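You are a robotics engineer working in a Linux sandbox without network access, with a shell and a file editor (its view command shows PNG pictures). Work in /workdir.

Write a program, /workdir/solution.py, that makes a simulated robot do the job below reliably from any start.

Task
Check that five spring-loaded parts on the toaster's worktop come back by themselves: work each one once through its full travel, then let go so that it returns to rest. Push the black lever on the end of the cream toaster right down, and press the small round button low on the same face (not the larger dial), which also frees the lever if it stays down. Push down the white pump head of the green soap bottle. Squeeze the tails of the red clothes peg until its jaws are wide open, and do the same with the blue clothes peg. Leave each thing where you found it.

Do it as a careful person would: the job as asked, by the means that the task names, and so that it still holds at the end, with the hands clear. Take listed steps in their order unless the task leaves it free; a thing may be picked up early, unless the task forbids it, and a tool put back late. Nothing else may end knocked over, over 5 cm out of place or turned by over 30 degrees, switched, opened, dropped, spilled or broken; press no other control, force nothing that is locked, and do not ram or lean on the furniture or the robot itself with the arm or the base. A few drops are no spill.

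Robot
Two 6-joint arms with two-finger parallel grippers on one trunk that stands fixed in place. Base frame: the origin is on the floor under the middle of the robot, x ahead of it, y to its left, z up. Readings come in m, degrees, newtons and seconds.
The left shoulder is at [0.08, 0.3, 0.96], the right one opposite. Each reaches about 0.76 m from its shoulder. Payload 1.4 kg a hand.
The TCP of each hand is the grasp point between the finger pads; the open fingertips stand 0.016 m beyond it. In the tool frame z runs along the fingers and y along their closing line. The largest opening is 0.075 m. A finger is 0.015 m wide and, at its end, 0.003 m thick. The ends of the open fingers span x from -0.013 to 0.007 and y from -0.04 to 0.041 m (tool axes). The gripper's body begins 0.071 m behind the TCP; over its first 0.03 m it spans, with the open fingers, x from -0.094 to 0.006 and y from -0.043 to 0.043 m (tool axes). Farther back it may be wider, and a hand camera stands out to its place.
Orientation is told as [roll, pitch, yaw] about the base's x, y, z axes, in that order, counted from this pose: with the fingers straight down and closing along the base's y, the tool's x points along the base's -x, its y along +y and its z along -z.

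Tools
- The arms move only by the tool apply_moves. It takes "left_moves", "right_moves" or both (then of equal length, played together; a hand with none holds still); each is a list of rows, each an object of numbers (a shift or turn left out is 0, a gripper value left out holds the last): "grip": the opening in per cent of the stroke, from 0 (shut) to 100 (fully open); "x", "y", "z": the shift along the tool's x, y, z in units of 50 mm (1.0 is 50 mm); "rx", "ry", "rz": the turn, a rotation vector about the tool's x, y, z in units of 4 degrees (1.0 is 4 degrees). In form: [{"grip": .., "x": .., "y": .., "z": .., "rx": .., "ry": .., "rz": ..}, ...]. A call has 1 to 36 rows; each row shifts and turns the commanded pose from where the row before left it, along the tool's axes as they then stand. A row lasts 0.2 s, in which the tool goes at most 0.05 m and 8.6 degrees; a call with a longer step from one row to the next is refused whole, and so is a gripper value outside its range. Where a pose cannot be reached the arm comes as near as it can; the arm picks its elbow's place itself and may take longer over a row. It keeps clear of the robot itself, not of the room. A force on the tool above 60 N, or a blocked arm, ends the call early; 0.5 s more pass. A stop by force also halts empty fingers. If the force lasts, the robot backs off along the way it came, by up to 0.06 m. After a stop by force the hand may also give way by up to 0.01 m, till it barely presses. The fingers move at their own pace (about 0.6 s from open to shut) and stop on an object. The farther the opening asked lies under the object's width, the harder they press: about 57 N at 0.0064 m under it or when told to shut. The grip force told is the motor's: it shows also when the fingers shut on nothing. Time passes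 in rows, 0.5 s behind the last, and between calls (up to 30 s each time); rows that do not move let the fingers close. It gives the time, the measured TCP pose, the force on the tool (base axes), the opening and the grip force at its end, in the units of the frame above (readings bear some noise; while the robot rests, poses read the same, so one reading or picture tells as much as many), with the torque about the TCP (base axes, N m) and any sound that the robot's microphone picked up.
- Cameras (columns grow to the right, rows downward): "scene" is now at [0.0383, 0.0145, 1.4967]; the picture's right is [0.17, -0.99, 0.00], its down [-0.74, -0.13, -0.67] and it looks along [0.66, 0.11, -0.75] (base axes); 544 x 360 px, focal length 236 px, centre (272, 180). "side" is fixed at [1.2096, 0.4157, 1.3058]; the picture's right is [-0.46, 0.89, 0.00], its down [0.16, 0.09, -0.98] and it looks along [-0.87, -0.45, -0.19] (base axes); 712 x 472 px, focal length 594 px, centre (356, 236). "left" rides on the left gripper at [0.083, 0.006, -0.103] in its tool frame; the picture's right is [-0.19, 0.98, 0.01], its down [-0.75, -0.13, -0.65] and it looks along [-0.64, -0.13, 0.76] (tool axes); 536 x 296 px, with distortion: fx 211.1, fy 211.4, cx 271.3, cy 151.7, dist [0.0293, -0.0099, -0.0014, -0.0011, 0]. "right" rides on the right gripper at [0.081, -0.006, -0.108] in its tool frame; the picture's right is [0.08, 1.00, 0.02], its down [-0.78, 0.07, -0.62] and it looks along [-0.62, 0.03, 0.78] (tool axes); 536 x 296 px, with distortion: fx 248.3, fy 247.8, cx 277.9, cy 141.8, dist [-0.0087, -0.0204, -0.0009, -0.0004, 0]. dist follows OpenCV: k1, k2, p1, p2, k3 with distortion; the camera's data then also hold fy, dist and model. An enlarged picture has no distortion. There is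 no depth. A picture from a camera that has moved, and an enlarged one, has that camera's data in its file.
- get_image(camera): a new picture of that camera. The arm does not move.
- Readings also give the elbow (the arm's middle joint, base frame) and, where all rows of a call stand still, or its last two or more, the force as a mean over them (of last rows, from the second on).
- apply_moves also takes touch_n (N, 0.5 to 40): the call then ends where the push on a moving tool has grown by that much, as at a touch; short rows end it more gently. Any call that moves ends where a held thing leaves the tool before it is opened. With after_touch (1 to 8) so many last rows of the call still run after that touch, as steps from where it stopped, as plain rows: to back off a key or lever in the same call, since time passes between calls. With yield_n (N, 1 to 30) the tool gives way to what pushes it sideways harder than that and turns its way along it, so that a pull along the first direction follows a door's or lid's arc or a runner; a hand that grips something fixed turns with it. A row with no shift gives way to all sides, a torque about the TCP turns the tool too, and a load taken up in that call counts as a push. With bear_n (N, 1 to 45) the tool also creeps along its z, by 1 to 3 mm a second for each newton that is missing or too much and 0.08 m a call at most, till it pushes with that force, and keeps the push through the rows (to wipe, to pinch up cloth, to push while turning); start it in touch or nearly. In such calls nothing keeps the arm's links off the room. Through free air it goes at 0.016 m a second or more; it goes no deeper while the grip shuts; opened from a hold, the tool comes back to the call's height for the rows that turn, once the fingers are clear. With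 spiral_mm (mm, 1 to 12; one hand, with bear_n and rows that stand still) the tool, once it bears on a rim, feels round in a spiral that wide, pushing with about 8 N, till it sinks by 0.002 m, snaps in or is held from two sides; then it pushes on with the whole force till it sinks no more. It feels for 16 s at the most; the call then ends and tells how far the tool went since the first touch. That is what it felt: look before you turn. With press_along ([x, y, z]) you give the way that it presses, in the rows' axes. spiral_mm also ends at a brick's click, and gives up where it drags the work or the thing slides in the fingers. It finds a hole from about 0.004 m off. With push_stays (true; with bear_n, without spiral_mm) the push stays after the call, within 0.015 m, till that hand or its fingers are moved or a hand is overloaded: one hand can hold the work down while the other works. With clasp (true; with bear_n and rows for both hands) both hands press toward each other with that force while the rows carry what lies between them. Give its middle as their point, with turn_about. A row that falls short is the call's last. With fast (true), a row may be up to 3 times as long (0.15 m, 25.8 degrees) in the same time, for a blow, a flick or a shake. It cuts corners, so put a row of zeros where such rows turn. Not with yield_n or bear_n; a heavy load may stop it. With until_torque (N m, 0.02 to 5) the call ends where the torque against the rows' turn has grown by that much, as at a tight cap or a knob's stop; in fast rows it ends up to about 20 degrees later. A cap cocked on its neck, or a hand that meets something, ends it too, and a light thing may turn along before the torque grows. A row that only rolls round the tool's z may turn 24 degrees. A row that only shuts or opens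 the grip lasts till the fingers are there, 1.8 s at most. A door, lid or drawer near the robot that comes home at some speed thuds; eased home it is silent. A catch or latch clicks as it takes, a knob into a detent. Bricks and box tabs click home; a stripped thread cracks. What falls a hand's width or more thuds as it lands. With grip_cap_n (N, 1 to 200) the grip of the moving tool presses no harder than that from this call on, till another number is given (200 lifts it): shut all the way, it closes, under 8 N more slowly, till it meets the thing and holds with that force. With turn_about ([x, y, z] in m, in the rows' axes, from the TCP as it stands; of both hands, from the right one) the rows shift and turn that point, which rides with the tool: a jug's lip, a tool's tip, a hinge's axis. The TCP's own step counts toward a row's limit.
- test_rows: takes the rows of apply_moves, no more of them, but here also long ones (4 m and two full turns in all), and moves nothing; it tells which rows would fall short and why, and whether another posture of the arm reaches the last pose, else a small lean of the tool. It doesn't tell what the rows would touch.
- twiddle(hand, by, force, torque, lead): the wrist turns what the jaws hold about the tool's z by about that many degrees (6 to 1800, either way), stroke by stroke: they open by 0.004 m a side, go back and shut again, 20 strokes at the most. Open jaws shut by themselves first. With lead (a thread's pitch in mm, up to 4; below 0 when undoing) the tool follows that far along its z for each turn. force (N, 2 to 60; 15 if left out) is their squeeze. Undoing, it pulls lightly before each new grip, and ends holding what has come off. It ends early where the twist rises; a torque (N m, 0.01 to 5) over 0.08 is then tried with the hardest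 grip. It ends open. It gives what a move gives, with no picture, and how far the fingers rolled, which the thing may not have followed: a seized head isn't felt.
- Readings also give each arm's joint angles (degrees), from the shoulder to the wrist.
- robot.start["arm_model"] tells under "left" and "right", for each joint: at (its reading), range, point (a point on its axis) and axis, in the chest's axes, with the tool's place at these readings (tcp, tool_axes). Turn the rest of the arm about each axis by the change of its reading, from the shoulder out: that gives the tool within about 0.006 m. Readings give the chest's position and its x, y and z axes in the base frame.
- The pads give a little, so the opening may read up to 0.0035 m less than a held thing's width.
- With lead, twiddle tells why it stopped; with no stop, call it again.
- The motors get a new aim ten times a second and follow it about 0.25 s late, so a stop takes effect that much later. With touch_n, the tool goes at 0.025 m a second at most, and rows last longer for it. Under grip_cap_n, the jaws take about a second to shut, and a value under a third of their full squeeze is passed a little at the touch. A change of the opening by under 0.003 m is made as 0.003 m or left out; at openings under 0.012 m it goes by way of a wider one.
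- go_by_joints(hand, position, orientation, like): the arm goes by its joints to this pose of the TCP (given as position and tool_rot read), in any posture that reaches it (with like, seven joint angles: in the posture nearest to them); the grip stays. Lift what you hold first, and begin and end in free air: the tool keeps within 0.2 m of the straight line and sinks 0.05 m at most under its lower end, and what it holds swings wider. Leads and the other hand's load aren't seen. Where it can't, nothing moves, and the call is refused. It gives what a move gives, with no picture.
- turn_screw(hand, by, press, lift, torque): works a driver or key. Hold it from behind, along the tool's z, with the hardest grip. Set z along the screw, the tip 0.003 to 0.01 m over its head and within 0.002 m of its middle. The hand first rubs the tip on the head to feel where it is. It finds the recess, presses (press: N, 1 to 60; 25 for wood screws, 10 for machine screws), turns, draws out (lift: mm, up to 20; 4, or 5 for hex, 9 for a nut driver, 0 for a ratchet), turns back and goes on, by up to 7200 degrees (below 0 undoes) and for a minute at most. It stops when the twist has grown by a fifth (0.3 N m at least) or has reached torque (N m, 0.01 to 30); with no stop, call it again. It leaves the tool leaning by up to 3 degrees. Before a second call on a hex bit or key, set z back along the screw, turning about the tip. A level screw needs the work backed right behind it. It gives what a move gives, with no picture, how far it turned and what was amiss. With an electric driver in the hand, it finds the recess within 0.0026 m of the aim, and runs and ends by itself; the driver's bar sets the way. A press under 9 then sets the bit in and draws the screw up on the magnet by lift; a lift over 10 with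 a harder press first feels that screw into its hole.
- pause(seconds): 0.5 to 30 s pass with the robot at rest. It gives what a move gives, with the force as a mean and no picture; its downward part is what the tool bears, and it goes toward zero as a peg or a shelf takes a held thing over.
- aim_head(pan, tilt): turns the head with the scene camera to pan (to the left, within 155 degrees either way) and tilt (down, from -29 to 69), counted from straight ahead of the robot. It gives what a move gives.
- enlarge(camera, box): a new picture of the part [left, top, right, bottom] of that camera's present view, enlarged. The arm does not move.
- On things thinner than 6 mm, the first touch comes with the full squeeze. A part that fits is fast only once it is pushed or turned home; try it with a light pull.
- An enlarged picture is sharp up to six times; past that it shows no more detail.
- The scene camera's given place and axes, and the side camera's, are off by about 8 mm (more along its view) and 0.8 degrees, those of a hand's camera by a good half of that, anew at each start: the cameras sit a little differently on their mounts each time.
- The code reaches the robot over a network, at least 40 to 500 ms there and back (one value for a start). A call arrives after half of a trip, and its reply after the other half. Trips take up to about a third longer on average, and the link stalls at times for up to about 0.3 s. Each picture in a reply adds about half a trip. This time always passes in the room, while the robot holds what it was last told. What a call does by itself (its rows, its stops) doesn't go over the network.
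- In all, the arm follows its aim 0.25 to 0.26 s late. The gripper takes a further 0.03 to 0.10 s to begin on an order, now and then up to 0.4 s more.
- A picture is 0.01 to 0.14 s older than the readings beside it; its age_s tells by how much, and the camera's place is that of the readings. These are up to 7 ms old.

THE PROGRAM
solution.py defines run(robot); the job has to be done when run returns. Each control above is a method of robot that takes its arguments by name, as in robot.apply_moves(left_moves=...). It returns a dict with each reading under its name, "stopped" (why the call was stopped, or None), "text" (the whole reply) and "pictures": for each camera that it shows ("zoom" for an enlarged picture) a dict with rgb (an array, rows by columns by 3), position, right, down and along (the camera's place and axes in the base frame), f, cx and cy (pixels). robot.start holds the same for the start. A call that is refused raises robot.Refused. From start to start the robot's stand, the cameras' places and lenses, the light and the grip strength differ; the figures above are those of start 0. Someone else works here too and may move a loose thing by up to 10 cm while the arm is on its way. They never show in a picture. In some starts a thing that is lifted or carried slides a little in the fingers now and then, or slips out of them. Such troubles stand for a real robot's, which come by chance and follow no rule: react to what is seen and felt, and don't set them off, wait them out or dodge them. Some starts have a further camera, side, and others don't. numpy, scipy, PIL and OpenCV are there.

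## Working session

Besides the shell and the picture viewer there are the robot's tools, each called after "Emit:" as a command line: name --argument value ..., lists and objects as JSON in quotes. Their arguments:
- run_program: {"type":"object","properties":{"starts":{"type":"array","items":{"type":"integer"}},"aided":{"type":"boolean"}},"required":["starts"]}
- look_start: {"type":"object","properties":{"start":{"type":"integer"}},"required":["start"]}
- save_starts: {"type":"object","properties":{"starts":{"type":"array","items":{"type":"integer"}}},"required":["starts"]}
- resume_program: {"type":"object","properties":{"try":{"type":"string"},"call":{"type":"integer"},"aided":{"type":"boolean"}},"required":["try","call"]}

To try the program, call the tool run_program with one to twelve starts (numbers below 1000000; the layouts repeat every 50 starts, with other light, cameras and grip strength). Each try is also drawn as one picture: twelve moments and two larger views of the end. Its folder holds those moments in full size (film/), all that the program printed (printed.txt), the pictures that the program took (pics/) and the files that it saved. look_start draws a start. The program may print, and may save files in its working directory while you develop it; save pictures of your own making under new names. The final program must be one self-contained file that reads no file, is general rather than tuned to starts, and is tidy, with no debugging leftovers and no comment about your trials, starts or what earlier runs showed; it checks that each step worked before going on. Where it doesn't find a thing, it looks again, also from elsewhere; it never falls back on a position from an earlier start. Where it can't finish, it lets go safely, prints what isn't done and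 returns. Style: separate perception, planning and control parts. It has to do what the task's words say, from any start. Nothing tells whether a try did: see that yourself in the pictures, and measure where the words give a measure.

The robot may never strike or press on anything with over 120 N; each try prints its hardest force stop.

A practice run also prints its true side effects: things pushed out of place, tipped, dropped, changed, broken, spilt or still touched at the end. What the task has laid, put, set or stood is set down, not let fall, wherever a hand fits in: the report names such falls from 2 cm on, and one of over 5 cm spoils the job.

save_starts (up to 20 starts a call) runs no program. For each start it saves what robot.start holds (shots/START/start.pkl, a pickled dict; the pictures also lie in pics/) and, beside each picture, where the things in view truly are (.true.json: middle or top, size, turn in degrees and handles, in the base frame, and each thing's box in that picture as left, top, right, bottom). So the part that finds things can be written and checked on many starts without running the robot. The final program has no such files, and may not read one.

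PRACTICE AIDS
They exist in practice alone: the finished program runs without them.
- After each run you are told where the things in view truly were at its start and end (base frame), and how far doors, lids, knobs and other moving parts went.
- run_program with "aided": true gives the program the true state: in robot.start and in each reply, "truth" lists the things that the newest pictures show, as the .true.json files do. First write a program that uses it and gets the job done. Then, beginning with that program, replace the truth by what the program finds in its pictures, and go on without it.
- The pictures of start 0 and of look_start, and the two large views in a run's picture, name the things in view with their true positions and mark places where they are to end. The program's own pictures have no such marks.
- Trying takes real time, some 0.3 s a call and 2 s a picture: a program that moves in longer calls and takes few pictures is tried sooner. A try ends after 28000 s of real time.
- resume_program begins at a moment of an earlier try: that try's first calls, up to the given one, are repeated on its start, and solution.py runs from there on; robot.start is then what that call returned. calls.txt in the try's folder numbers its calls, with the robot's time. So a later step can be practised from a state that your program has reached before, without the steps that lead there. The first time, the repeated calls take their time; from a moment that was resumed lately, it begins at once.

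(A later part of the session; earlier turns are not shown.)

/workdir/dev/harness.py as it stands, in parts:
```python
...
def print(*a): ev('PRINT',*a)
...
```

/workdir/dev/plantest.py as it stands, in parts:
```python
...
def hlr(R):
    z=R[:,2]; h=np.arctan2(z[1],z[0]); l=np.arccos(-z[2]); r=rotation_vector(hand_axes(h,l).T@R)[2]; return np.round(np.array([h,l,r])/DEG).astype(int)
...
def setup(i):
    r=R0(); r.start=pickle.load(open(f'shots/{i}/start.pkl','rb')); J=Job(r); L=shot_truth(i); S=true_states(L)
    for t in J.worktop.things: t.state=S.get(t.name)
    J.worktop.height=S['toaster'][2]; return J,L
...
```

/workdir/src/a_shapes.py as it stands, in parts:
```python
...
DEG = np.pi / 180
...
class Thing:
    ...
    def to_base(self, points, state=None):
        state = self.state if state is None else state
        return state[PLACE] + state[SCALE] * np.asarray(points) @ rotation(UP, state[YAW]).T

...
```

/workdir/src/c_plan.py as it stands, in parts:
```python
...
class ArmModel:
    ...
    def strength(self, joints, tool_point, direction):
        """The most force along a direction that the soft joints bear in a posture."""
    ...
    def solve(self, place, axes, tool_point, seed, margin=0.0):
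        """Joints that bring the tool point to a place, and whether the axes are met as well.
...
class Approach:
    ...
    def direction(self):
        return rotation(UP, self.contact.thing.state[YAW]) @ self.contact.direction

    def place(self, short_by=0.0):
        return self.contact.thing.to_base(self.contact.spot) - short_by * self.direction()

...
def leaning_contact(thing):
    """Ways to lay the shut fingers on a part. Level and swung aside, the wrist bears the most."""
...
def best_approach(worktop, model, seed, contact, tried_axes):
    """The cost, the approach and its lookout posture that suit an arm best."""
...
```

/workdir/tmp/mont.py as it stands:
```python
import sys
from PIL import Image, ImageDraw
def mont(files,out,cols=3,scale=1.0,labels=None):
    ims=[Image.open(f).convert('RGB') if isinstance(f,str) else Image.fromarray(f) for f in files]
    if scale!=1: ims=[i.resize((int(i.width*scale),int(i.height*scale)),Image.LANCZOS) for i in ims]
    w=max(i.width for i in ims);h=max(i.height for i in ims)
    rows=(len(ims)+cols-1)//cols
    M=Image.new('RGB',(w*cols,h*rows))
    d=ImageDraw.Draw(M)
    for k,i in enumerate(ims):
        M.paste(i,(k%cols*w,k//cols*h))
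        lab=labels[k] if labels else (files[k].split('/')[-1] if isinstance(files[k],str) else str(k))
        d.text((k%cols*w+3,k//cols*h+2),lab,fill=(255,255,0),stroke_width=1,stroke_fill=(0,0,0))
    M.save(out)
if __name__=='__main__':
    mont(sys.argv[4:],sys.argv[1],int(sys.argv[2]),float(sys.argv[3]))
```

```bash
cd /workdir && cat src/d_control.py src/e_job.py
```

```text
# ------------------------------------------------------------------------------- control

class Arm:
    """Drives one arm. Postures passed in and out are true ones: readings plus the seen offsets."""

    USUAL_LAG = np.array([0.3, 0.7, 0.7, 0.6, 0.4, 0.3]) * DEG
    MOST_GIVE = 0.001

    def __init__(self, robot, side):
        self.robot, self.side = robot, side
        self.model = ArmModel(robot.start, side)
        self.offsets = np.zeros(6)
        self.lags = np.array([-self.USUAL_LAG, self.USUAL_LAG])
        self.sounds, self.approach, self.unloaded = [], None, None
        self.raised = self.resting = self.mount_checked = False
        self._read(robot.start)
        self.aim, self.force = self.motors, 0.0
        outward = np.sign(self.model.tcp[1])
        self.rest, _ = self.model.solve(self.model.points[1] + (0.27, 0.04 * outward, 0.12),
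                                        hand_axes(8 * DEG * outward, 35 * DEG), np.zeros(3), self.aim)

    @property
    def joints(self):
        return self.motors + self.offsets

    def tip(self):
        return self.model.pose(self.joints, self.approach.tool_point)[0]

    def depth(self):
        """How far the tool point is past the approach's place."""
        return (self.tip() - self.approach.place()) @ self.approach.direction()

    def miss(self):
        """How far the tool point is beside the approach's line."""
        return np.linalg.norm(self.tip() - self.approach.place(-self.depth()))

    def _read(self, reply):
        self.motors = np.array(reply[self.side + "_joint angles"])[self.model.used] * DEG
        self.gap = reply[self.side + "_finger_gap"]
        if reply.get("heard"):
            self.sounds.append(str(reply["heard"]))

    def _call(self, control, **arguments):
        """Makes a call that moves the arm; tells what went wrong in it, if anything."""
        try:
            reply = control(**arguments)
        except self.robot.Refused as refusal:
            return f"refused: {refusal}"
        self._read(reply)
        return reply["stopped"] or ("out of reach" if "out of reach" in reply["text"] else None)

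    def _play(self, rows):
        for first in range(0, len(rows), 36):
            moves = {self.side + "_moves": rows[first:first + 36]}
            trouble = self._call(self.robot.apply_moves, **moves)
            if trouble:
                self.settle(self.motors)
                raise Setback(f"the {self.side} arm stopped: {trouble}")

    def _drive(self, postures, pace):
        """Leads the motors' aim through the postures, by about pace metres in a row."""
        aims = np.vstack([self.aim, np.clip(postures - self.offsets, self.model.low, self.model.high)])
        aims = np.vstack([np.linspace(a, b, 5)[:-1] for a, b in itertools.pairwise(aims)] + [aims[-1]])
        shifts, turns = self._steps(aims)
        lengths = np.maximum(np.linalg.norm(shifts, axis=1), 0.33 * np.linalg.norm(turns, axis=1))
        along = np.append(0, np.cumsum(lengths + 1e-9))
        time = np.linspace(0, 1, int(np.ceil(along[-1] / pace)) + 1)
        eased = along[-1] * time ** 2 * (3 - 2 * time)
        aims = np.column_stack([np.interp(eased, along, angles) for angles in aims.T])
        shifts, turns = self._steps(aims)
        rows = [dict(zip(("x", "y", "z", "rx", "ry", "rz"), map(float, row)))
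                for row in np.hstack([shifts / 0.05, turns / (4 * DEG)])]
        self.aim = aims[-1]
        self._play(rows + [{}])

    def _steps(self, postures):
        places, axes = self.model.pose(postures)
        back = np.swapaxes(axes[:-1], -1, -2)
        return turned(back, np.diff(places, axis=0)), rotation_vector(back @ axes[1:])

    def _lag(self, way):
        """How far friction keeps the joints behind their aim when they are to go that way."""
        return self.lags.mean(0) + np.ptp(self.lags, axis=0) / 2 * np.clip(way / (0.3 * DEG), -1, 1)

    def follow(self, postures, pace):
        """Moves through free air, and notes how far the joints lag."""
        before, way = self.motors, postures[-1] - postures[-2]
        self._drive(postures[1:] + self._lag(way), pace)
        lag, moved = self.aim - self.motors, self.motors - before
        if np.abs(lag).max() > 4 * DEG:
            self.settle(self.motors)
            raise Setback(f"the {self.side} arm is held back")
        telling = np.flatnonzero((moved * np.sign(way) > 0.5 * DEG) & (np.abs(lag) < 2 * DEG))
        rising = (way[telling] > 0).astype(int)
        self.lags[rising, telling] += 0.3 * (lag[telling] - self.lags[rising, telling])

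    def settle(self, motors):
        """Has the robot itself set its aim to a posture close by, which clears any slip of it."""
        place, axes = self.model.pose(motors)
        angles = Rotation.from_matrix(axes @ FINGERS_DOWN).as_euler("xyz", degrees=True)
        like = np.zeros(7)
        like[self.model.used] = motors / DEG
        trouble = self._call(self.robot.go_by_joints, hand=self.side, position=place.tolist(),
                             orientation=angles.tolist(), like=like.tolist())
        self.aim, self.force = self.motors if trouble else motors, 0.0

    def travel(self, worktop, goal):
        """A long free move. The first one, made before anything is seen, rises straight up."""
        self.resting = False
        if self.raised:
            path = route(worktop, self.model, self.joints, goal, self.gap)
        else:
            place, axes = self.model.pose(self.joints)
            above, _ = self.model.solve(place + 0.09 * UP, axes, np.zeros(3), self.joints)
            path, self.raised = np.array([self.joints, above, goal]), True
        self.follow(path, 0.027)

    def _posture_at(self, place):
        return self.model.solve(place, self.approach.axes, self.approach.tool_point, self.joints,
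                                margin=np.abs(self.offsets) + DEG)[0]

    def go(self, place, pace=0.006):
        """A short free move of the approach's tool point."""
        self.follow(np.linspace(self.joints, self._posture_at(place), 4), pace)

    def bear(self, depth, force=0.0):
        """Aims so that, held at that depth, the tool point pushes along the approach with a force."""
        approach = self.approach
        self.unloaded = self.unloaded or (self.offsets, approach.contact.thing.state)
        posture = self._posture_at(approach.place(-depth))
        lead = self.model.lead(posture, approach.tool_point, force * approach.direction())
        self.force = force
        self._drive(posture + self._lag(posture - self.joints) + lead, 0.005)

    def grip(self, gap, rows=1):
        gaps = np.linspace(self.gap, gap, rows + 1)[1:]
        self._play([{"grip": float(np.clip(100 * g / FULL_GAP, 0, 100))} for g in gaps] + [{}, {}])

    def touch(self):
        """Goes on along the approach till the tool stays behind its aim."""
        wanted = self.depth()
        while self.depth() < 0.015:
            before = self.depth()
            wanted += 0.004
            self.bear(wanted)
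            if wanted - self.depth() > 0.005 and self.depth() - before < 0.0015:
                return
        raise Setback(f"the fingers met nothing beside the {self.approach.contact.thing.name}")

    def lean_harder(self):
        """Adds to the push, if the arm can, and follows the part for as long as it gives way."""
        approach = self.approach
        strength = self.model.strength(self.motors, approach.tool_point, approach.direction())
        if strength < self.force + 1:
            return False
        force = min(self.force + max(2.0, 0.1 * self.force), strength)
        for _ in range(8):
            before = self.depth()
            self.bear(before, force)
            if self.depth() > approach.contact.stroke + 0.012 + force * self.MOST_GIVE:
                self.bear(self.depth())
                self.go(self.tip() - 0.03 * approach.axes[:, 2])
                raise Setback(f"the fingers slipped off the {approach.contact.thing.name}")
            if self.depth() - before < 0.006:
                break
        return True

    def let_go(self):
        """Lets a sprung part push the fingers back, no faster than they yield, and draws off."""
        if self.approach is None:
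            return
        approach = self.approach
        if self.gap < approach.contact.gap - 0.005:
            self.grip(approach.contact.gap, rows=6)
        while self.force > 0:
            self.bear(self.depth(), max(0.85 * self.force - 1.5, 0))
        if self.unloaded:
            (self.offsets, approach.contact.thing.state), self.unloaded = self.unloaded, None
        if self.depth() > -0.018:
            self.go(self.tip() - (self.depth() + 0.022) * approach.direction())
        self.go(approach.lookout(), 0.012)
        self.approach = None


class Eyes:
    """Takes the pictures and keeps the worktop's state up to date."""

    HEAD_AIMS = ((0, 47), (14, 43), (-14, 52))
    OFFSET_SPREAD = np.array([0.7, 1, 1, 2.5, 2.5, 2.5]) * DEG

    def __init__(self, robot, worktop):
        self.robot, self.worktop = robot, worktop
        self.head_aim = self.wide_view = None

    def _enlarge(self, camera, wide_view, pixels, margin):
        reply = self.robot.enlarge(camera=camera, box=wide_view.box_round(pixels, margin))
        return View(reply["pictures"]["zoom"])

    def _head_view(self, points, margin):
        return self._enlarge("scene", self.wide_view, self.wide_view.project(points), margin)

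    def _aim_head(self, aim):
        if aim != self.head_aim:
            self.robot.aim_head(pan=aim[0], tilt=aim[1])
            self.wide_view = View(self.robot.get_image(camera="scene")["pictures"]["scene"])
            self.head_aim = aim

    def _confirm(self, thing, guess):
        """Fits the thing in a close picture by the head camera; tells whether it is there."""
        state, met = fit_in_view(self._head_view(thing.corners(guess), 10), thing, guess, 30)
        if met < thing.CRISP_SHARE or abs(state[SCALE] - 1) > 0.2:
            return False
        thing.state = state
        if thing is self.worktop.toaster:
            self.worktop.height = state[HEIGHT]
        return True

    def is_at_rest(self, thing):
        """Whether the thing's sprung part fits the head camera's picture better at rest than in."""
        self.survey(thing, [thing])
        view = self._head_view(thing.corners(), 10)
        guesses = [np.append(thing.state[:TRAVEL], travel) for travel in (0, thing.STROKE)]
        state, _ = max((fit_in_view(view, thing, guess, 10) for guess in guesses), key=share_met)
        return state[TRAVEL] < thing.STROKE / 3

    def survey(self, wanted, things=None):
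        """Finds the things with the head camera, and looks round if the wanted one is missing."""
        missing = things or self.worktop.things
        for aim in self.HEAD_AIMS:
            self._aim_head(aim)
            area = grid((0.3, 0.75), (-0.28, 0.28), self.worktop.height + np.array([0, 0.1]))
            view = self._head_view(area @ rotation(UP, aim[0] * DEG).T, 0)
            missing = [thing for thing in missing if not any(
                self._confirm(thing, state) for state in sightings(view, thing, self.worktop.height))]
            if all(thing is not wanted and thing.state is not None for thing in missing):
                return
        if wanted in missing:
            raise Setback(f"the {wanted.name} was not found")

    def check_mount(self, arm):
        """Finds how the hand camera sits on its bracket, unless that is known already."""
        if arm.mount_checked or arm.gap < 0.02:
            return
        model = arm.model
        tips = model.wide_view.project(np.vstack(both_fingers(FINGER_END, arm.gap)), model.mount)
        mount, met = fit_mount(self._enlarge(arm.side, model.wide_view, tips, 30), model.mount, arm.gap)
        if met > 0.8:
            model.mount, arm.mount_checked = mount, True

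    def look(self, arm, thing, rough=False, travel=None):
        """Fits the thing in the hand camera's picture: corrects its state and the arm's offsets.

        travel tells about how far the sprung part is in by now, if it has moved.
        """
        model, wide = arm.model, arm.model.wide_view
        margin = 70 if rough else 30
        guess = np.concatenate([thing.state, arm.offsets])
        spread = np.concatenate([[0.01, 0.01, 0.007, 1.5 * DEG, 0, 0], self.OFFSET_SPREAD])
        spread *= 1.0 if rough else 0.4
        if travel is not None:
            guess[TRAVEL], spread[TRAVEL] = travel, thing.SPREAD[TRAVEL]
        pixels = wide.project(thing.corners(guess), model.camera(arm.joints))
        view = self._enlarge(arm.side, wide, pixels, margin)

        def draw(numbers):
            return view.draw(thing, numbers[:6], model.camera(arm.motors + numbers[6:]))
        numbers, met = fit_outline([view.tone(colour) for colour in thing.colours], draw, guess,
                                   spread, margin * view.focal / wide.focal, 4 if rough else 3,
                                   gripper_mask(view, model.mount, arm.gap))
        if met > thing.CRISP_SHARE and np.abs(numbers[6:] / self.OFFSET_SPREAD).max() < 5:
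            thing.state, arm.offsets = numbers[:6], numbers[6:]
        elif not rough:
            self.look(arm, thing, True, travel)
        else:
            raise Setback(f"the {thing.name} is not where it was seen")

# ------------------------------------------------------------------------------- the job

class Job:
    ATTEMPTS = 5
    MOST_BUTTON_FORCE = 16

    def __init__(self, robot):
        self.worktop = Worktop()
        self.eyes = Eyes(robot, self.worktop)
        self.arms = [Arm(robot, "left"), Arm(robot, "right")]
        self.tried_axes = []

    def carry_out(self):
        """Does the steps in their order; gives the names of those that were not done."""
        toaster, bottle, red_peg, blue_peg = self.worktop.things
        steps = [("toaster lever", self.push_down, toaster, False),
                 ("toaster button", self.press_button, toaster, True),
                 ("soap pump", self.push_down, bottle, True),
                 ("red peg", self.squeeze, red_peg, True),
                 ("blue peg", self.squeeze, blue_peg, True)]
        return [step[0] for step in steps if not self.attempt(*step)]

    def attempt(self, name, work, thing, springs_back):
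        """Works a part once and sees that it is back; tries anew where it could not be worked."""
        self.tried_axes = []
        for _ in range(self.ATTEMPTS):
            try:
                self.clear_hands()
                self.eyes.survey(thing)
                worked = work(thing)
                break
            except Setback as setback:
                print(f"{name}: {setback}")
        else:
            worked = False
        for _ in range(self.ATTEMPTS):
            try:
                self.clear_hands()
                return worked and (not springs_back or self.eyes.is_at_rest(thing))
            except Setback as setback:
                print(f"after the {name}: {setback}")
        return False

    def clear_hands(self):
        """Lets go of everything gently and brings the arms to rest, out of the head's view."""
        for arm in sorted(self.arms, key=lambda arm: arm.force):
            arm.let_go()
            if not arm.resting:
                arm.travel(self.worktop, arm.rest + arm.offsets)
                arm.settle(arm.rest)
                arm.resting = True
                self.eyes.check_mount(arm)

    def close_in(self, contact, short_by):
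        """Brings the better arm's fingers to just short of the contact, guided by its camera."""
        plans = [(*best_approach(self.worktop, arm.model, arm.rest, contact, self.tried_axes), arm)
                 for arm in self.arms if arm.resting]
        cost, approach, lookout, arm = min(plans, key=lambda plan: plan[0])
        if not np.isfinite(cost):
            raise Setback(f"no hand gets at the {contact.thing.name}")
        self.tried_axes.append(approach.axes)
        arm.grip(contact.gap)
        arm.offsets = arm.offsets / 2
        arm.travel(self.worktop, lookout)
        arm.approach = approach
        self.eyes.look(arm, contact.thing, rough=True)
        arm.go(approach.place(short_by + 0.016))
        self.eyes.look(arm, contact.thing)
        for _ in range(4):
            arm.go(approach.place(short_by))
            self.eyes.look(arm, contact.thing)
            if arm.miss() < 0.0025:
                break
        if arm.miss() > 0.005:
            raise Setback(f"the fingers do not line up with the {contact.thing.name}")
        return arm

    def push_down(self, thing):
        arm = self.close_in(leaning_contact(thing), 0.008)
        arm.bear(0)
        seen = 0.0
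        try:
            while arm.lean_harder():
                if arm.depth() > min(thing.STROKE - 0.008, seen + 0.02):
                    self.eyes.look(arm, thing, travel=min(arm.depth(), thing.STROKE))
                    before, seen = seen, arm.depth()
                    if seen > thing.STROKE - 0.0025 and seen - before < 0.0006:
                        return True
            raise Setback(f"the {thing.name} is too stiff")
        except Setback as setback:
            if seen < thing.REPEATABLE_TRAVEL:
                raise
            print(setback)
            return False

    def press_button(self, toaster):
        """The button clicks half way in, so about twice the force of the click takes it home."""
        arm = self.close_in(poking_contact(toaster), 0.006)
        arm.sounds.clear()
        arm.bear(0.001)
        click_force = np.inf
        for force in range(1, self.MOST_BUTTON_FORCE + 1):
            arm.bear(min(arm.depth() + 0.002, 0.006), force)
            if any("click" in sound for sound in arm.sounds):
                click_force = min(click_force, force)
            if force >= 1.8 * click_force + 2 or arm.depth() > 0.005 + force * arm.MOST_GIVE / 2:
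                break
        if np.isinf(click_force):
            raise Setback("the button did not click")
        return True

    def squeeze(self, peg):
        arm = self.close_in(pinching_contact(peg, 0.009), 0.014)
        arm.touch()
        arm.grip(0)
        gap = arm.gap / peg.state[SCALE]
        if not peg.SQUEEZED_WIDTH[0] < gap < peg.SQUEEZED_WIDTH[1]:
            raise Setback(f"the fingers shut to {1000 * arm.gap:.1f} mm, not on the tails' ends")
        return True


def run(robot):
    not_done = Job(robot).carry_out()
    print("Not done: " + ", ".join(not_done) if not_done else "All five parts came back.")
```

```bash
cd /workdir && cat dev/build.sh dev/harness.py dev/sum.sh dev/evs.sh dev/ed.py dev/res.py; cat dev/replay.py dev/plantest.py dev/ov.py
```

```text
#!/bin/sh
cd /workdir; cat src/*.py > solution.py; [ "$1" = final ] || cat dev/harness.py >> solution.py; python3 -c "import solution"

# ==== development harness
import pickle, traceback, time as _time
np.set_printoptions(precision=4,suppress=True,linewidth=200)
EV=[]
def ev(*a): EV.append(f'{len(REC.log)-1:3d} '+' '.join(str(x) for x in a))
class Rec:
    def __init__(s,robot):
        s.r=robot; s.start=robot.start; s.Refused=robot.Refused; s.log=[('start',{},robot.start)]; s.truth={}; s.last=robot.start; s.note(robot.start)
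    def note(s,r):
        for t in r.get('truth',[]):
            k=t['name']
            if k=='clothes peg':
                J=[j for j in r['truth'] if 'peg jaw' in j['name']] or [j for j in s.truth.values() if 'peg jaw' in j['name']]
                J=[j for j in J if np.linalg.norm(np.array(j['pivot'])-t['centre'])<.02]
                k=J[0]['name']+'b' if J else 'x'
            s.truth[k]=t
    def __getattr__(s,n):
        def f(**k):
            r=getattr(s.r,n)(**k); s.log.append((n,k,r)); s.note(r)
            if 'left_position' in r: s.last=r
            if r.get('heard') or r['stopped']: ev('HEARD/STOP',r.get('heard'),r['stopped'])
            return r
        return f
def true_states(L):
    N={t['name']:t for t in L}; S={}
    if 'toaster' in N:
        t=N['toaster']; y=(t['yaw']+90)*DEG
        S['toaster']=np.r_[np.array(t['centre'][:2])-0.135*np.array([np.cos(y),np.sin(y)]),t['foot_top_z'][0],y,1,N['toaster lever']['now'] if 'toaster lever' in N else 0]
    if 'washing-up liquid pump' in N:
        t=N['washing-up liquid pump']; S['soap bottle']=np.r_[t['centre'][:2],t['foot_top_z'][0],(t['yaw']-90)*DEG,1,0]
    for nm,j in(('red peg','seventh clothes peg jaw'),('blue peg','ninth clothes peg jaw')):
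        if j in N:
            c=[t for t in L if t['name']=='clothes peg' and np.linalg.norm(np.array(t['centre'])-N[j]['pivot'])<0.015]
            if c: S[nm]=np.r_[N[j]['pivot'],(c[0]['yaw']-90)*DEG,c[0]['size'][1]/0.072,N[j]['now']*DEG]
    return S
def vs(thing):
    t=true_states(list(REC.truth.values())).get(thing.name)
    if t is None or thing.state is None: return thing.state
    d=thing.state-t; d[3]=(d[3]+np.pi)%(2*np.pi)-np.pi
    return 'err',(d*[1e3,1e3,1e3,1/DEG,100,1e3]).round(1).tolist()
def nows():
    return [REC.truth.get(k,{}).get('now') for k in('toaster lever','toaster cancel button','washing-up liquid pump head','seventh clothes peg jaw','ninth clothes peg jaw')]
FITS={}; DRIVES=[]
_fit=fit_outline
def fit_outline(tone,draw,guess,spread,reach,slack,hidden=None):
    r=_fit(tone,draw,guess,spread,reach,slack,hidden)
    FITS.setdefault(CUR[0],[]).append((r[1],draw(r[0]),None if hidden is None else np.packbits(hidden),guess,r[0])); return r
def wrap(cls,name,after):
    f=getattr(cls,name)
    def g(s,*a,**k):
        r=None
        try:
            r=f(s,*a,**k); return r
        finally: after(s,r,*a,**k)
    setattr(cls,name,g)
CUR=[0]
wrap(View,'__init__',lambda s,r,p:setattr(s,'idx',len(REC.log)-1))
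wrap(View,'tone',lambda s,r,c:CUR.__setitem__(0,s.idx))
def mets(): return [round(float(f[0]),2) for f in FITS.get(len(REC.log)-1,[])][-6:]
def rel(arm): return arm.approach and ((arm.tip()-arm.approach.place())@rotation(UP,arm.approach.contact.thing.state[YAW])*1e3).round(1).tolist()
wrap(Eyes,'_confirm',lambda s,r,t,g:ev('head',t.name,mets(),vs(t)))
wrap(Eyes,'is_at_rest',lambda s,r,t:ev('rest',t.name,r,mets()))
wrap(Eyes,'check_mount',lambda s,r,a:ev('mount',a.side,mets(),a.model.mount[0]))
_lk=Eyes.look; LOOKS=[]
def look(s,a,t,rough=False,travel=None):
    i=len(REC.log); LOOKS.append((i,a.side,t.name,a.motors.copy(),a.offsets.copy(),a.gap,a.model.mount,t.state.copy(),true_states(list(REC.truth.values())).get(t.name),dict(rough=rough,travel=travel),a.approach.tool_point,a.approach.contact.spot))
    try: _lk(s,a,t,rough,travel)
    finally: ev('look',t.name,[round(float(f[0]),2) for f in FITS.get(i,[])],vs(t),'off',(a.offsets/DEG).round(1).tolist(),'rel',rel(a),'trav',round(t.state[5],4))
Eyes.look=look
wrap(Arm,'go',lambda s,r,p,*x,**k:ev('go',s.side,'miss',((s.tip()-p)*1e3).round(1).tolist(),'rel',rel(s)))
wrap(Arm,'bear',lambda s,r,p,f=0,*x,**k:ev('bear',round(float(f),1),'rel',rel(s),'F',REC.last[s.side+'_ft_force'],nows()))
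wrap(Arm,'grip',lambda s,r,*x,**k:ev('grip',s.side,s.gap,REC.last[s.side+'_finger_force'],'rel',rel(s),nows()))
wrap(Arm,'_drive',lambda s,r,p,pace,*x,**k:DRIVES.append((len(REC.log)-1,s.side,pace,s.aim.copy(),s.motors.copy(),s.lags.copy())))
for _n in('push_down','press_button','squeeze'): wrap(Job,_n,lambda s,r,t,_n=_n:ev('DID',_n,t.name,r,[(a.side[0],round(float(a.force),1),a.gap,rel(a)) for a in s.arms if a.approach],nows()))
_ba=best_approach
def best_approach(w,m,seed,c,*a,**k):
    r=_ba(w,m,seed,c,*a,**k)
    if r[1] is not None:
        R=r[1].axes; z=R[:,2]; h=np.arctan2(z[1],z[0]); l=np.arccos(np.clip(-z[2],-1,1)); ro=rotation_vector(hand_axes(h,l).T@R)[2]
        ev('plan',c.thing.name,round(r[0],1),np.round(np.array([h,l,ro])/DEG).astype(int).tolist(),'tipover',round(np.arcsin(R[2,1])/DEG),'askew',round(np.arcsin(R[:,1]@c.thing.forward())/DEG))
    return r
_ji=Job.__init__
def _init(s,robot):
    global JOB
    JOB=s; _ji(s,robot)
Job.__init__=_init
_run=run; _print=print
def print(*a): ev('PRINT',*a)
def run(robot):
    global REC
    REC=Rec(robot)
    try: _run(REC)
    except Exception: ev(traceback.format_exc())
    finally:
        ev('END t',REC.last['time_s'],'cpu',round(_time.process_time()))
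        pickle.dump(REC.log,open('log.pkl','wb')); pickle.dump((FITS,DRIVES,LOOKS),open('fits.pkl','wb')); open('events.txt','w').write('\n'.join(EV)+'\n')
#!/bin/sh
for d in /workdir/runs/$1_*; do echo "== $(basename $d)"; grep -E "DID|PRINT|STOP None|rest .* False|END|Error|line [0-9]" $d/events.txt | sed -e "s/, / /g; s/-0\.0\b/0/g; s/ 0\.0\b/ 0/g; s/\[0\.0\b/[0/g; s/soap bottle/bottle/; s/DID //; s/'//g" | cut -c1-130; done
#!/bin/sh
# evs.sh RUN_start FROM TO [exclude-regex]
awk -v a=$2 -v b=$3 '$1+0>=a && $1+0<=b' /workdir/runs/$1/events.txt | grep -v -E " (${4:-mount}) " | sed -e "s/('err', //; s/, / /g; s/-0\.0\b/0/g; s/ 0\.0\b/ 0/g; s/soap bottle/bottle/" | cut -c1-135
def sub(f,a,b):
    f='/workdir/src/'+{'a':'a_shapes','b':'b_percept','c':'c_plan','d':'d_control','e':'e_job'}[f]+'.py' if len(f)==1 else f
    s=open(f).read(); assert s.count(a)==1,(f,s.count(a),a); open(f,'w').write(s.replace(a,b))
def between(f,a,b,new):
    f='/workdir/src/'+{'a':'a_shapes','b':'b_percept','c':'c_plan','d':'d_control','e':'e_job'}[f]+'.py' if len(f)==1 else f
    s=open(f).read(); i=s.index(a); j=s.index(b,i+1) if b else len(s); open(f,'w').write(s[:i]+new+s[j:])

def restore(robot,d,idx):
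    """Job as it stood right after the look at call idx of run d."""
    global REC
    log=pickle.load(open(f'/workdir/runs/{d}/log.pkl','rb')); F,D,L=pickle.load(open(f'/workdir/runs/{d}/fits.pkl','rb'))
    REC=Rec(robot); REC.start=log[0][2]; J=Job(REC)
    for a in J.arms:
        dd=[x for x in D if x[1]==a.side and x[0]<=idx][-1]; a._read([r for c,k,r in log[:idx+1] if 'left_position' in r][-1]); a.lags=dd[5]; a.aim=a.rest; a.raised=a.resting=a.mount_checked=True
        a.model.mount=([l[6] for l in L if l[1]==a.side]+[a.model.mount])[0]
    l=[l for l in L if l[0]==idx][0]; arm=[a for a in J.arms if a.side==l[1]][0]; arm.resting=False; arm.aim=[x for x in D if x[1]==arm.side and x[0]<=idx][-1][3]
    S={}
    for c,k,r in log[:idx+1]: S.update(true_states(r.get('truth',[])))
    th=[t for t in J.worktop.things if t.name==l[2]][0]; x=F[idx][0][4]
    for t in J.worktop.things: t.state=S[t.name].copy(); t.state[:3]+=x[:3]-S[th.name][:3]
    J.worktop.height=J.worktop.toaster.state[2]
    th.state,arm.offsets=x[:6],x[6:]
    arm.approach=Approach(leaning_contact(th),arm.model.pose(arm.joints)[1],l[10],np.array([0,0,.06]))
    return J,arm,th
def wrapped(f):
    def run(robot):
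        try: f(robot)
        except Exception: ev(traceback.format_exc())
        pickle.dump(REC.log,open('log.pkl','wb')); pickle.dump((FITS,DRIVES,LOOKS),open('fits.pkl','wb')); open('events.txt','w').write('\n'.join(EV)+'\n')
    return run
exec(open('/workdir/dev/common.py').read())
class FR:
    def __init__(s,log): s.start=log[0][2]; s.log=log
    def enlarge(s,**k): return s.log[s.i][2]
def looks(n,name=None):
    """yields idx, job, arm, thing, kwargs, truth; state set as before that look"""
    log=getlog(n); F,D,L=pickle.load(open(rundir(n)+'/fits.pkl','rb')); r=FR(log); J=Job(r)
    ev=open(rundir(n)+'/events.txt').read().split('\n'); rough=set(); p=False
    for e in ev:
        w=e.split()
        if len(w)>1 and w[1]=='plan': p=True
        if len(w)>1 and w[1]=='look' and p: rough.add(int(w[0])); p=False
    for idx,side,nm,mot,off,gap,mount,st,tr,*more in L:
        if (name and name not in nm) or idx not in F: continue
        arm=[a for a in J.arms if a.side==side][0]; th=[t for t in J.worktop.things if t.name==nm][0]; r.i=idx
        g=F[idx][0][3]; arm.motors=mot; arm.offsets=g[6:12].copy(); arm.gap=gap; arm.model.mount=mount; th.state=g[:6].copy()
        k=more[0] if more else dict(rough=idx in rough,travels=tuple(f[3][5] for f in F[idx]) if len(F[idx])>1 else ())
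        yield idx,J,arm,th,k,tr
ALL=[]
_f2=fit_outline
def fit_outline(*a,**k):
    r=_f2(*a,**k); ALL.append(CALLS[0]); return r
def redo(J,arm,th,k):
    ALL.clear()
    try: J.eyes.look(arm,th,**k); ok=True
    except Setback: ok=False
    return ok,max(ALL,key=lambda c:c[5][1])
def pic(J,c): return overlay(View(J.robot.enlarge()['pictures']['zoom']),c[1](c[5][0]),c[4])
exec(open('/workdir/dev/common.py').read())
import time
class R0: pass
def hlr(R):
    z=R[:,2]; h=np.arctan2(z[1],z[0]); l=np.arccos(-z[2]); r=rotation_vector(hand_axes(h,l).T@R)[2]; return np.round(np.array([h,l,r])/DEG).astype(int)
PG=grid((0, 180), range(-15, 16, 5), range(-28, 45, 4),range(-20, 21, 4)).astype(int)
def setup(i):
    r=R0(); r.start=pickle.load(open(f'shots/{i}/start.pkl','rb')); J=Job(r); L=shot_truth(i); S=true_states(L)
    for t in J.worktop.things: t.state=S.get(t.name)
    J.worktop.height=S['toaster'][2]; return J,L
if __name__=='__main__':
  for i in map(int,sys.argv[2:]):
    J,L=setup(i); W=J.worktop; T=W.toaster; B=W.bottle
    C={'l':leaning_contact(T),'b':poking_contact(T),'p':leaning_contact(B)}|{k:pinching_contact(p,.01) for k,p in zip('ru',W.pegs) if p.state is not None}
    for k,c in C.items():
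        if k not in sys.argv[1]: continue
        T.state[5]=0.076*(k=='b'); t0=time.time()
        P=[(*best_approach(W,a.model,a.rest,c,[]),a) for a in J.arms]; cost,ap,q,a=min(P,key=lambda p:p[0])
        if not np.isfinite(cost): print(i,k,'NONE'); continue
        qe,_=a.model.solve(ap.place(-c.stroke),ap.axes,ap.tool_point,q)
        path=route(W,a.model,a.rest,q,c.gap)
        d=hlr(ap.axes) if k in 'lbp' else PG[np.abs(c.axes-ap.axes).sum((1,2)).argmin()]
        print(i,k,a.side[0],f'{cost:.1f}',d,np.round(qe/DEG).astype(int),'room',[int(1e3*x) for x in(W.clearance(a.model,qe,c.gap,c.thing),W.clearance(a.model,q,c.gap),W.clearance(a.model,path,c.gap).min())],'S',a.model.strength(qe,ap.tool_point,ap.direction()),f'{time.time()-t0:.1f}s')
exec(open('/workdir/dev/common.py').read())
cols,scale=int(sys.argv[1]),float(sys.argv[2]); ims=[];labs=[]
for a in sys.argv[3:]:
    n,idx=a.split(':'); log=getlog(n); F=pickle.load(open(rundir(n)+'/fits.pkl','rb'))[0]
    for i in map(int,idx.split(',')):
        v=View(list(log[i][2]['pictures'].values())[0]); im=v.rgb.astype(np.uint8); met=0
        if i in F:
            met,sh,hid,*_=max(F[i],key=lambda f:f[0]); hid=None if hid is None else np.unpackbits(hid)[:im.shape[0]*im.shape[1]].reshape(im.shape[:2])
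            im=overlay(v,sh,hid)
        ims.append(im); labs.append(f'{n}:{i} {met:.2f}')
mont(ims,'tmp/a.png',cols,scale,labs)
```

```bash
cd /workdir && sh dev/sum.sh 015; ls runs
```

```text
== 015_start0
 45 push_down toaster True [(r 29.3 0 [-1.3 -0.8 -75.6])] [0.0759 0 0 0 0]
 76 press_button toaster None [(l 0 0 [-5.5 -1.7 4.8])] [0.0754 0 0 0 0]
 76 PRINT toaster button: the fingers do not line up with the toaster
 99 press_button toaster True [(l 4.0 0 [1.7 2.0 -2.2])] [0 0.002 0 0 0]
145 PRINT the bottle is too stiff
145 push_down bottle False [(l 26.0 0 [-0.7 -0.3 -9.7])] [0 0 0.0089 0 0]
175 squeeze red peg True [(l 0 0.0068 [1.3 -0.3 0.9])] [0 0 0 16.0 0]
178 PRINT after the red peg: the left arm is held back
202 squeeze blue peg None [(r 0 0 [1.1 0.3 4.9])] [0 0 0 0 0]
202 PRINT blue peg: the fingers shut to 0 mm not on the tails ends
230 squeeze blue peg True [(r 0 0.0065 [1.3 3.0 1.9])] [0 0 0 0 16.0]
238 PRINT Not done: soap pump
238 END t 396.4 cpu 38
== 015_start2
 36 push_down toaster True [(r 12.0 0 [-0.6 -1.0 -75.0])] [0.076 0 0 0 0]
 64 press_button toaster True [(l 6.0 0 [2.6 -0.1 -2.2])] [0 0.002 0 0 0]
102 push_down bottle True [(l 16.0 0 [-0.8 0.1 -16.1])] [0 0 0.016 0 0]
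138 squeeze red peg True [(l 0 0.0069 [2.6 5.3 -1.8])] [0 0 0 16.0 0]
165 squeeze blue peg True [(r 0 0.0072 [-0.5 4.8 -2.7])] [0 0 0 0 16.0]
173 PRINT All five parts came back.
173 END t 229.6 cpu 28
== 015_start3
 32 push_down toaster True [(r 6.0 0 [0.3 -0.5 -74.4])] [0.076 0 0 0 0]
 63 press_button toaster True [(l 11.0 0 [3.4 -3.3 -0.3])] [0 0.0011 0 0 0]
112 push_down bottle True [(l 39.0 0 [-1.8 1.1 -14.5])] [0 0 0.016 0 0]
147 squeeze red peg True [(r 0 0.007 [-0.2 -11.2 -0.8])] [0 0 0 16.0 0]
174 squeeze blue peg True [(l 0 0.0066 [-1.0 -0.4 -0.7])] [0 0 0 0 16.0]
182 PRINT All five parts came back.
182 END t 260.3 cpu 27
== 015_start6
 35 push_down toaster True [(r 12.0 0 [-1.4 -1.8 -75.3])] [0.076 0 0 0 0]
 61 press_button toaster True [(l 4.0 0 [3.0 -0.7 -3.0])] [0 0.002 0 0 0]
106 PRINT the bottle is too stiff
106 push_down bottle False [(l 24.0 0 [-4.1 -6.9 -12.8])] [0 0 0.016 0 0]
134 squeeze red peg None [(l 0 0 [0.8 -3.1 1.2])] [0 0 0 0 0]
134 PRINT red peg: the fingers shut to 0 mm not on the tails ends
155 squeeze red peg None [(l 0 0 [1.7 -0.5 3.6])] [0 0 0 0 0]
155 PRINT red peg: the fingers shut to 0 mm not on the tails ends
180 squeeze red peg None [(l 0 0 [1.9 -0.7 4.2])] [0 0 0 0 0]
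180 PRINT red peg: the fingers shut to 0 mm not on the tails ends
203 squeeze red peg None [(l 0 0 [-0.5 -0.9 3.5])] [0 0 0 0 0]
203 PRINT red peg: the fingers shut to 0 mm not on the tails ends
225 squeeze red peg None [(l 0 0 [1.1 0.6 4.2])] [0 0 0 0 0]
225 PRINT red peg: the fingers shut to 0 mm not on the tails ends
250 squeeze blue peg True [(r 0 0.009 [0.3 0.9 -0.4])] [0 0 0 0 16.0]
258 PRINT Not done: soap pump red peg
258 END t 385.2 cpu 44
== 015_start7
 36 push_down toaster True [(r 10.0 0 [-0.7 0.1 -75.0])] [0.076 0 0 0 0]
 66 press_button toaster True [(l 8.0 0 [3.4 0.5 -2.9])] [0 0.002 0 0 0]
115 PRINT the bottle is too stiff
115 push_down bottle False [(l 29.3 0 [0.1 0.8 -12.8])] [0 0 0.012 0 0]
149 squeeze red peg True [(l 0 0.0086 [0.1 -2.6 -10.1])] [0 0 0 16.0 0]
175 squeeze blue peg True [(r 0 0.0068 [1.0 1.5 0.8])] [0 0 0 0 16.0]
183 PRINT Not done: soap pump
183 END t 279.9 cpu 29
== 015_start8
 44 push_down toaster True [(r 29.3 0 [-1.1 -0.6 -75.6])] [0.076 0 0 0 0]
 74 press_button toaster True [(l 4.0 0 [1.8 0.2 -5.4])] [0 0.002 0 0 0]
106 push_down bottle True [(l 10.0 0 [-1.2 -1.7 -15.1])] [0 0 0.016 0 0]
138 squeeze red peg True [(r 0 0.0059 [-2.6 -0.7 -2.5])] [0 0 0 16.0 0]
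165 squeeze blue peg True [(r 0 0.0066 [-0.3 0.7 -5.0])] [0 0 0 0 16.0]
173 PRINT All five parts came back.
173 END t 252.3 cpu 27
002_start0
003_start0
004_start0
006_start4
007_start4
008_start0
008_start11
008_start12
008_start2
008_start3
008_start5
008_start6
008_start7
008_start8
008_start9
009_start5
009_start9
010_start9
011_start9
012_start5
012_start9
013_start9
014_start5
015_start0
015_start2
015_start3
015_start6
015_start7
015_start8
016_start8
017_start8
```

```bash
cd /workdir && cat dev/common.py | head -50; grep -l bear_n runs/*/calls.txt; grep -c bear_n runs/*/calls.txt | grep -v ':0'; ls runs/003_start0 runs/004_start0 runs/013_start9; head -30 runs/013_start9/calls.txt | cut -c1-200
```

```text
import sys,glob,pickle,json
sys.path.insert(0,'/workdir/tmp')
from mont import mont
exec(compile(''.join(open(f).read() for f in sorted(glob.glob('/workdir/src/*.py'))),'solution.py','exec'))
np.set_printoptions(precision=3,suppress=True,linewidth=200)
def getlog(n): return pickle.load(open(rundir(n)+'/log.pkl','rb'))
def overlay(view,shapes,hidden=None,img=None):
    im=np.ascontiguousarray((view.rgb if img is None else img).astype(np.uint8))
    if not isinstance(shapes[0],list): shapes=[shapes]
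    z=np.zeros(im.shape[:2],np.uint8)
    b,n,_,_=match_outline([z.astype(np.float32)]*len(shapes),shapes,z if hidden is None else hidden,3)
    for u,v in np.round(b@np.vstack(sum(shapes,[]))).astype(int): im[v,u]=(0,255,255)
    if hidden is not None: cv2.drawContours(im,cv2.findContours(hidden,cv2.RETR_LIST,cv2.CHAIN_APPROX_NONE)[0],-1,(255,0,255),1)
    return im
def raxes(r,s): return Rotation.from_euler('xyz',r[s+'_tool_rot'],degrees=True).as_matrix()@FINGERS_DOWN
def shot_truth(i):
    T={}
    for f in glob.glob(f'/workdir/shots/{i}/pics/*.true.json'):
        for t in json.load(open(f))['things']: T[(t['name'],tuple(t['centre']))]=t
    return list(T.values())
def true_states(L):
    N={t['name']:t for t in L}; S={}
    if 'toaster' in N:
        t=N['toaster']; y=(t['yaw']+90)*DEG
        S['toaster']=np.r_[np.array(t['centre'][:2])-0.135*np.array([np.cos(y),np.sin(y)]),t['foot_top_z'][0],y,1,N['toaster lever']['now'] if 'toaster lever' in N else 0]
    if 'washing-up liquid pump' in N:
        t=N['washing-up liquid pump']; S['soap bottle']=np.r_[t['centre'][:2],t['foot_top_z'][0],(t['yaw']-90)*DEG,1,0]
    for nm,j in(('red peg','seventh clothes peg jaw'),('blue peg','ninth clothes peg jaw')):
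        if j in N:
            c=[t for t in L if t['name']=='clothes peg' and np.linalg.norm(np.array(t['centre'])-N[j]['pivot'])<0.015]
            if c: S[nm]=np.r_[N[j]['pivot'],(c[0]['yaw']-90)*DEG,c[0]['size'][1]/0.072,N[j]['now']*DEG]
    return S
def sdiff(a,b):
    d=a-b; d[3]=(d[3]+np.pi)%(2*np.pi)-np.pi
    return (d*[1e3,1e3,1e3,1/DEG,100,1e3]).round(1)
SHOTS=sorted(int(p.split('/')[-1]) for p in glob.glob('/workdir/shots/*'))
_fit=fit_outline
CALLS=[]
def fit_outline(tone,draw,guess,spread,reach,slack,hidden=None):
    r=_fit(tone,draw,guess,spread,reach,slack,hidden); CALLS[:]=[(tone,draw,guess,spread,hidden,r)]; return r
def refine(cases,p0,sig,setshape,iters=4,minmet=0.5):
    p=np.array(p0,float); p0=p.copy(); sig=np.array(sig,float)*np.ones(len(p))
    for it in range(iters):
        H=np.eye(len(p)); g=-(p-p0)/sig; rms=[]; mets=[]
        for c in cases:
            setshape(p); c(); tone,draw,guess,spread,hidden,(x,met)=CALLS[0]; mets.append(met)
            if met<minmet: continue
            hidden=np.zeros(tone[0].shape,np.uint8) if hidden is None else hidden
            b,n,m,cl=match_outline(tone,draw(x),hidden,5); d0=draw; draw=lambda x:sum(d0(x),[]); pts=b@np.vstack(draw(x))
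            w=cl/(1+m**2)*min(1,100/len(m)); rms.append(np.median(abs(m[cl])))
runs/003_start0:
calls.txt
film
film.png
log.pkl
pics
printed.txt
solution.py

runs/004_start0:
calls.txt
film
film.png
log.pkl
pics
printed.txt
solution.py

runs/013_start9:
calls.txt
events.txt
film
film.png
fits.pkl
log.pkl
pics
printed.txt
solution.py
1 0.1 s enlarge
2 3.6 s apply_moves
3 4.6 s go_by_joints
4 4.9 s enlarge
5 8.4 s apply_moves
6 9.3 s go_by_joints
7 10.6 s aim_head
8 10.9 s get_image
9 11.2 s enlarge
10 12.7 s enlarge
11 13.2 s enlarge
12 13.7 s enlarge
13 14.3 s enlarge
14 16.8 s apply_moves
15 22.4 s apply_moves
16 22.6 s enlarge
17 27.1 s apply_moves
18 27.3 s enlarge
19 29.1 s apply_moves
20 29.3 s enlarge
21 31.0 s apply_moves
22 32.3 s apply_moves
23 33.8 s apply_moves
24 35.5 s apply_moves
25 37.0 s apply_moves
26 38.3 s apply_moves
27 39.6 s apply_moves
28 40.7 s apply_moves
29 40.9 s enlarge
30 42.9 s apply_moves
```

```bash
cd /workdir && cat > tmp/both.py <<'EOF'
exec(open('/workdir/dev/plantest.py').read().split("if __name__")[0])
for i in range(20):
    J,L=setup(i); W=J.worktop; B=W.bottle
    c=leaning_contact(B); out=[]
    for a in J.arms:
        cost,ap,q=best_approach(W,a.model,a.rest,c,[])
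        d=np.linalg.norm(B.to_base(B.SPOT)-a.model.points[1])
        if not np.isfinite(cost): out.append(f'{a.side[0]} d={d:.2f} NONE'); continue
        qe,_=a.model.solve(ap.place(-c.stroke),ap.axes,ap.tool_point,q)
        out.append(f'{a.side[0]} d={d:.2f} S={a.model.strength(qe,ap.tool_point,ap.direction())} {hlr(ap.axes)} {np.round(qe/DEG).astype(int)}')
    print(i,B.state[:3].round(2),round(B.state[3]/DEG),*out)
EOF
python3 tmp/both.py
```

```text
0 [0.68 0.15 0.91] -108 l d=0.63 S=27 [-60  86 -90] [-2 58 48 -8 29 83] r d=0.76 NONE
1 [0.64 0.13 0.91] -143 l d=0.60 S=30 [-68  82 -90] [ 0 53 51  7 23 71] r d=0.71 NONE
2 [0.61 0.07 0.9 ] -163 l d=0.58 S=35 [-76  90 -90] [  5  52  66 -28  19  90] r d=0.65 S=20 [60 74 90] [23 48 55  6 54 78]
3 [0.55 0.05 0.92] -151 l d=0.54 S=42 [-84  90 -90] [  9  43  79 -32  15  90] r d=0.60 S=37 [-24  90 -90] [ 53  58  51 -20 167 -90]
4 [0.58 0.11 0.92] -84 l d=0.56 S=40 [-76  90 -90] [  2  45  75 -30  16  90] r d=0.66 S=23 [  0  82 -90] [ 51  58  42   3 141 -80]
5 [0.68 0.06 0.92] -138 l d=0.66 S=22 [-56  82 -90] [ 8 57 45  1 43 81] r d=0.71 S=17 [  8  90 -90] [ 40  62  43 -15 122 -90]
6 [0.69 0.06 0.91] -199 l d=0.66 S=23 [-60  86 -90] [ 7 61 41 -6 37 85] r d=0.72 S=16 [48 86 90] [21 62 41 -8 63 88]
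7 [0.62 0.07 0.91] -167 l d=0.60 S=29 [-72  78 -90] [ 6 54 45 18 27 65] r d=0.66 S=21 [64 78 90] [21 55 46  5 48 79]
8 [0.64 0.08 0.9 ] -107 l d=0.61 S=30 [-72  86 -90] [ 5 55 53 -9 23 81] r d=0.68 S=20 [  4  82 -90] [ 45  59  44  -2 131 -83]
9 [0.57 0.17 0.91] -87 l d=0.52 S=45 [-68  90 -90] [ -5  37  91 -38  17  90] r d=0.69 S=19 [ 16  82 -90] [ 54  58  45  -3 128 -84]
10 [0.55 0.21 0.92] -140 l d=0.49 S=48 [-64  90 -90] [-10  30 101 -40  16  90] r d=0.70 NONE
11 [0.5  0.15 0.9 ] -103 l d=0.46 S=48 [-72  86 -90] [ -3  24 105 -25  16  76] r d=0.62 S=28 [ -4  82 -90] [ 61  58  45   6 154 -73]
12 [0.59 0.17 0.92] -145 l d=0.54 S=42 [-68  90 -90] [ -5  41  82 -33  17  90] r d=0.71 NONE
13 [0.58 0.08 0.91] -108 l d=0.56 S=40 [-80  90 -90] [  4  48  71 -29  14  90] r d=0.64 S=26 [ -8  86 -90] [ 51  59  46  -7 149 -83]
14 [0.61 0.09 0.9 ] -171 l d=0.58 S=33 [-72  86 -90] [  4  48  68 -15  22  80] r d=0.66 S=20 [64 74 90] [23 55 44 12 51 77]
15 [0.6  0.15 0.9 ] -84 l d=0.56 S=36 [-68  86 -90] [ -3  44  75 -17  20  79] r d=0.70 S=18 [ 16  82 -90] [ 50  61  41  -3 124 -85]
16 [0.62 0.16 0.91] -106 l d=0.57 S=35 [-68  86 -90] [ -3  46  69 -12  19  79] r d=0.71 S=17 [ 16  90 -90] [ 50  65  40 -15 124 -90]
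17 [0.54 0.1  0.91] -186 l d=0.51 S=46 [-76  90 -90] [  3  34  95 -39  17  90] r d=0.62 S=27 [84 82 90] [25 50 58 -2 32 77]
18 [0.62 0.16 0.92] -138 l d=0.57 S=39 [-72  90 -90] [ -4  50  65 -26  14  90] r d=0.72 NONE
19 [0.56 0.16 0.91] -170 l d=0.51 S=48 [-72  90 -90] [ -4  37  91 -38  14  90] r d=0.67 S=21 [76 82 90] [30 59 42  0 44 82]
```

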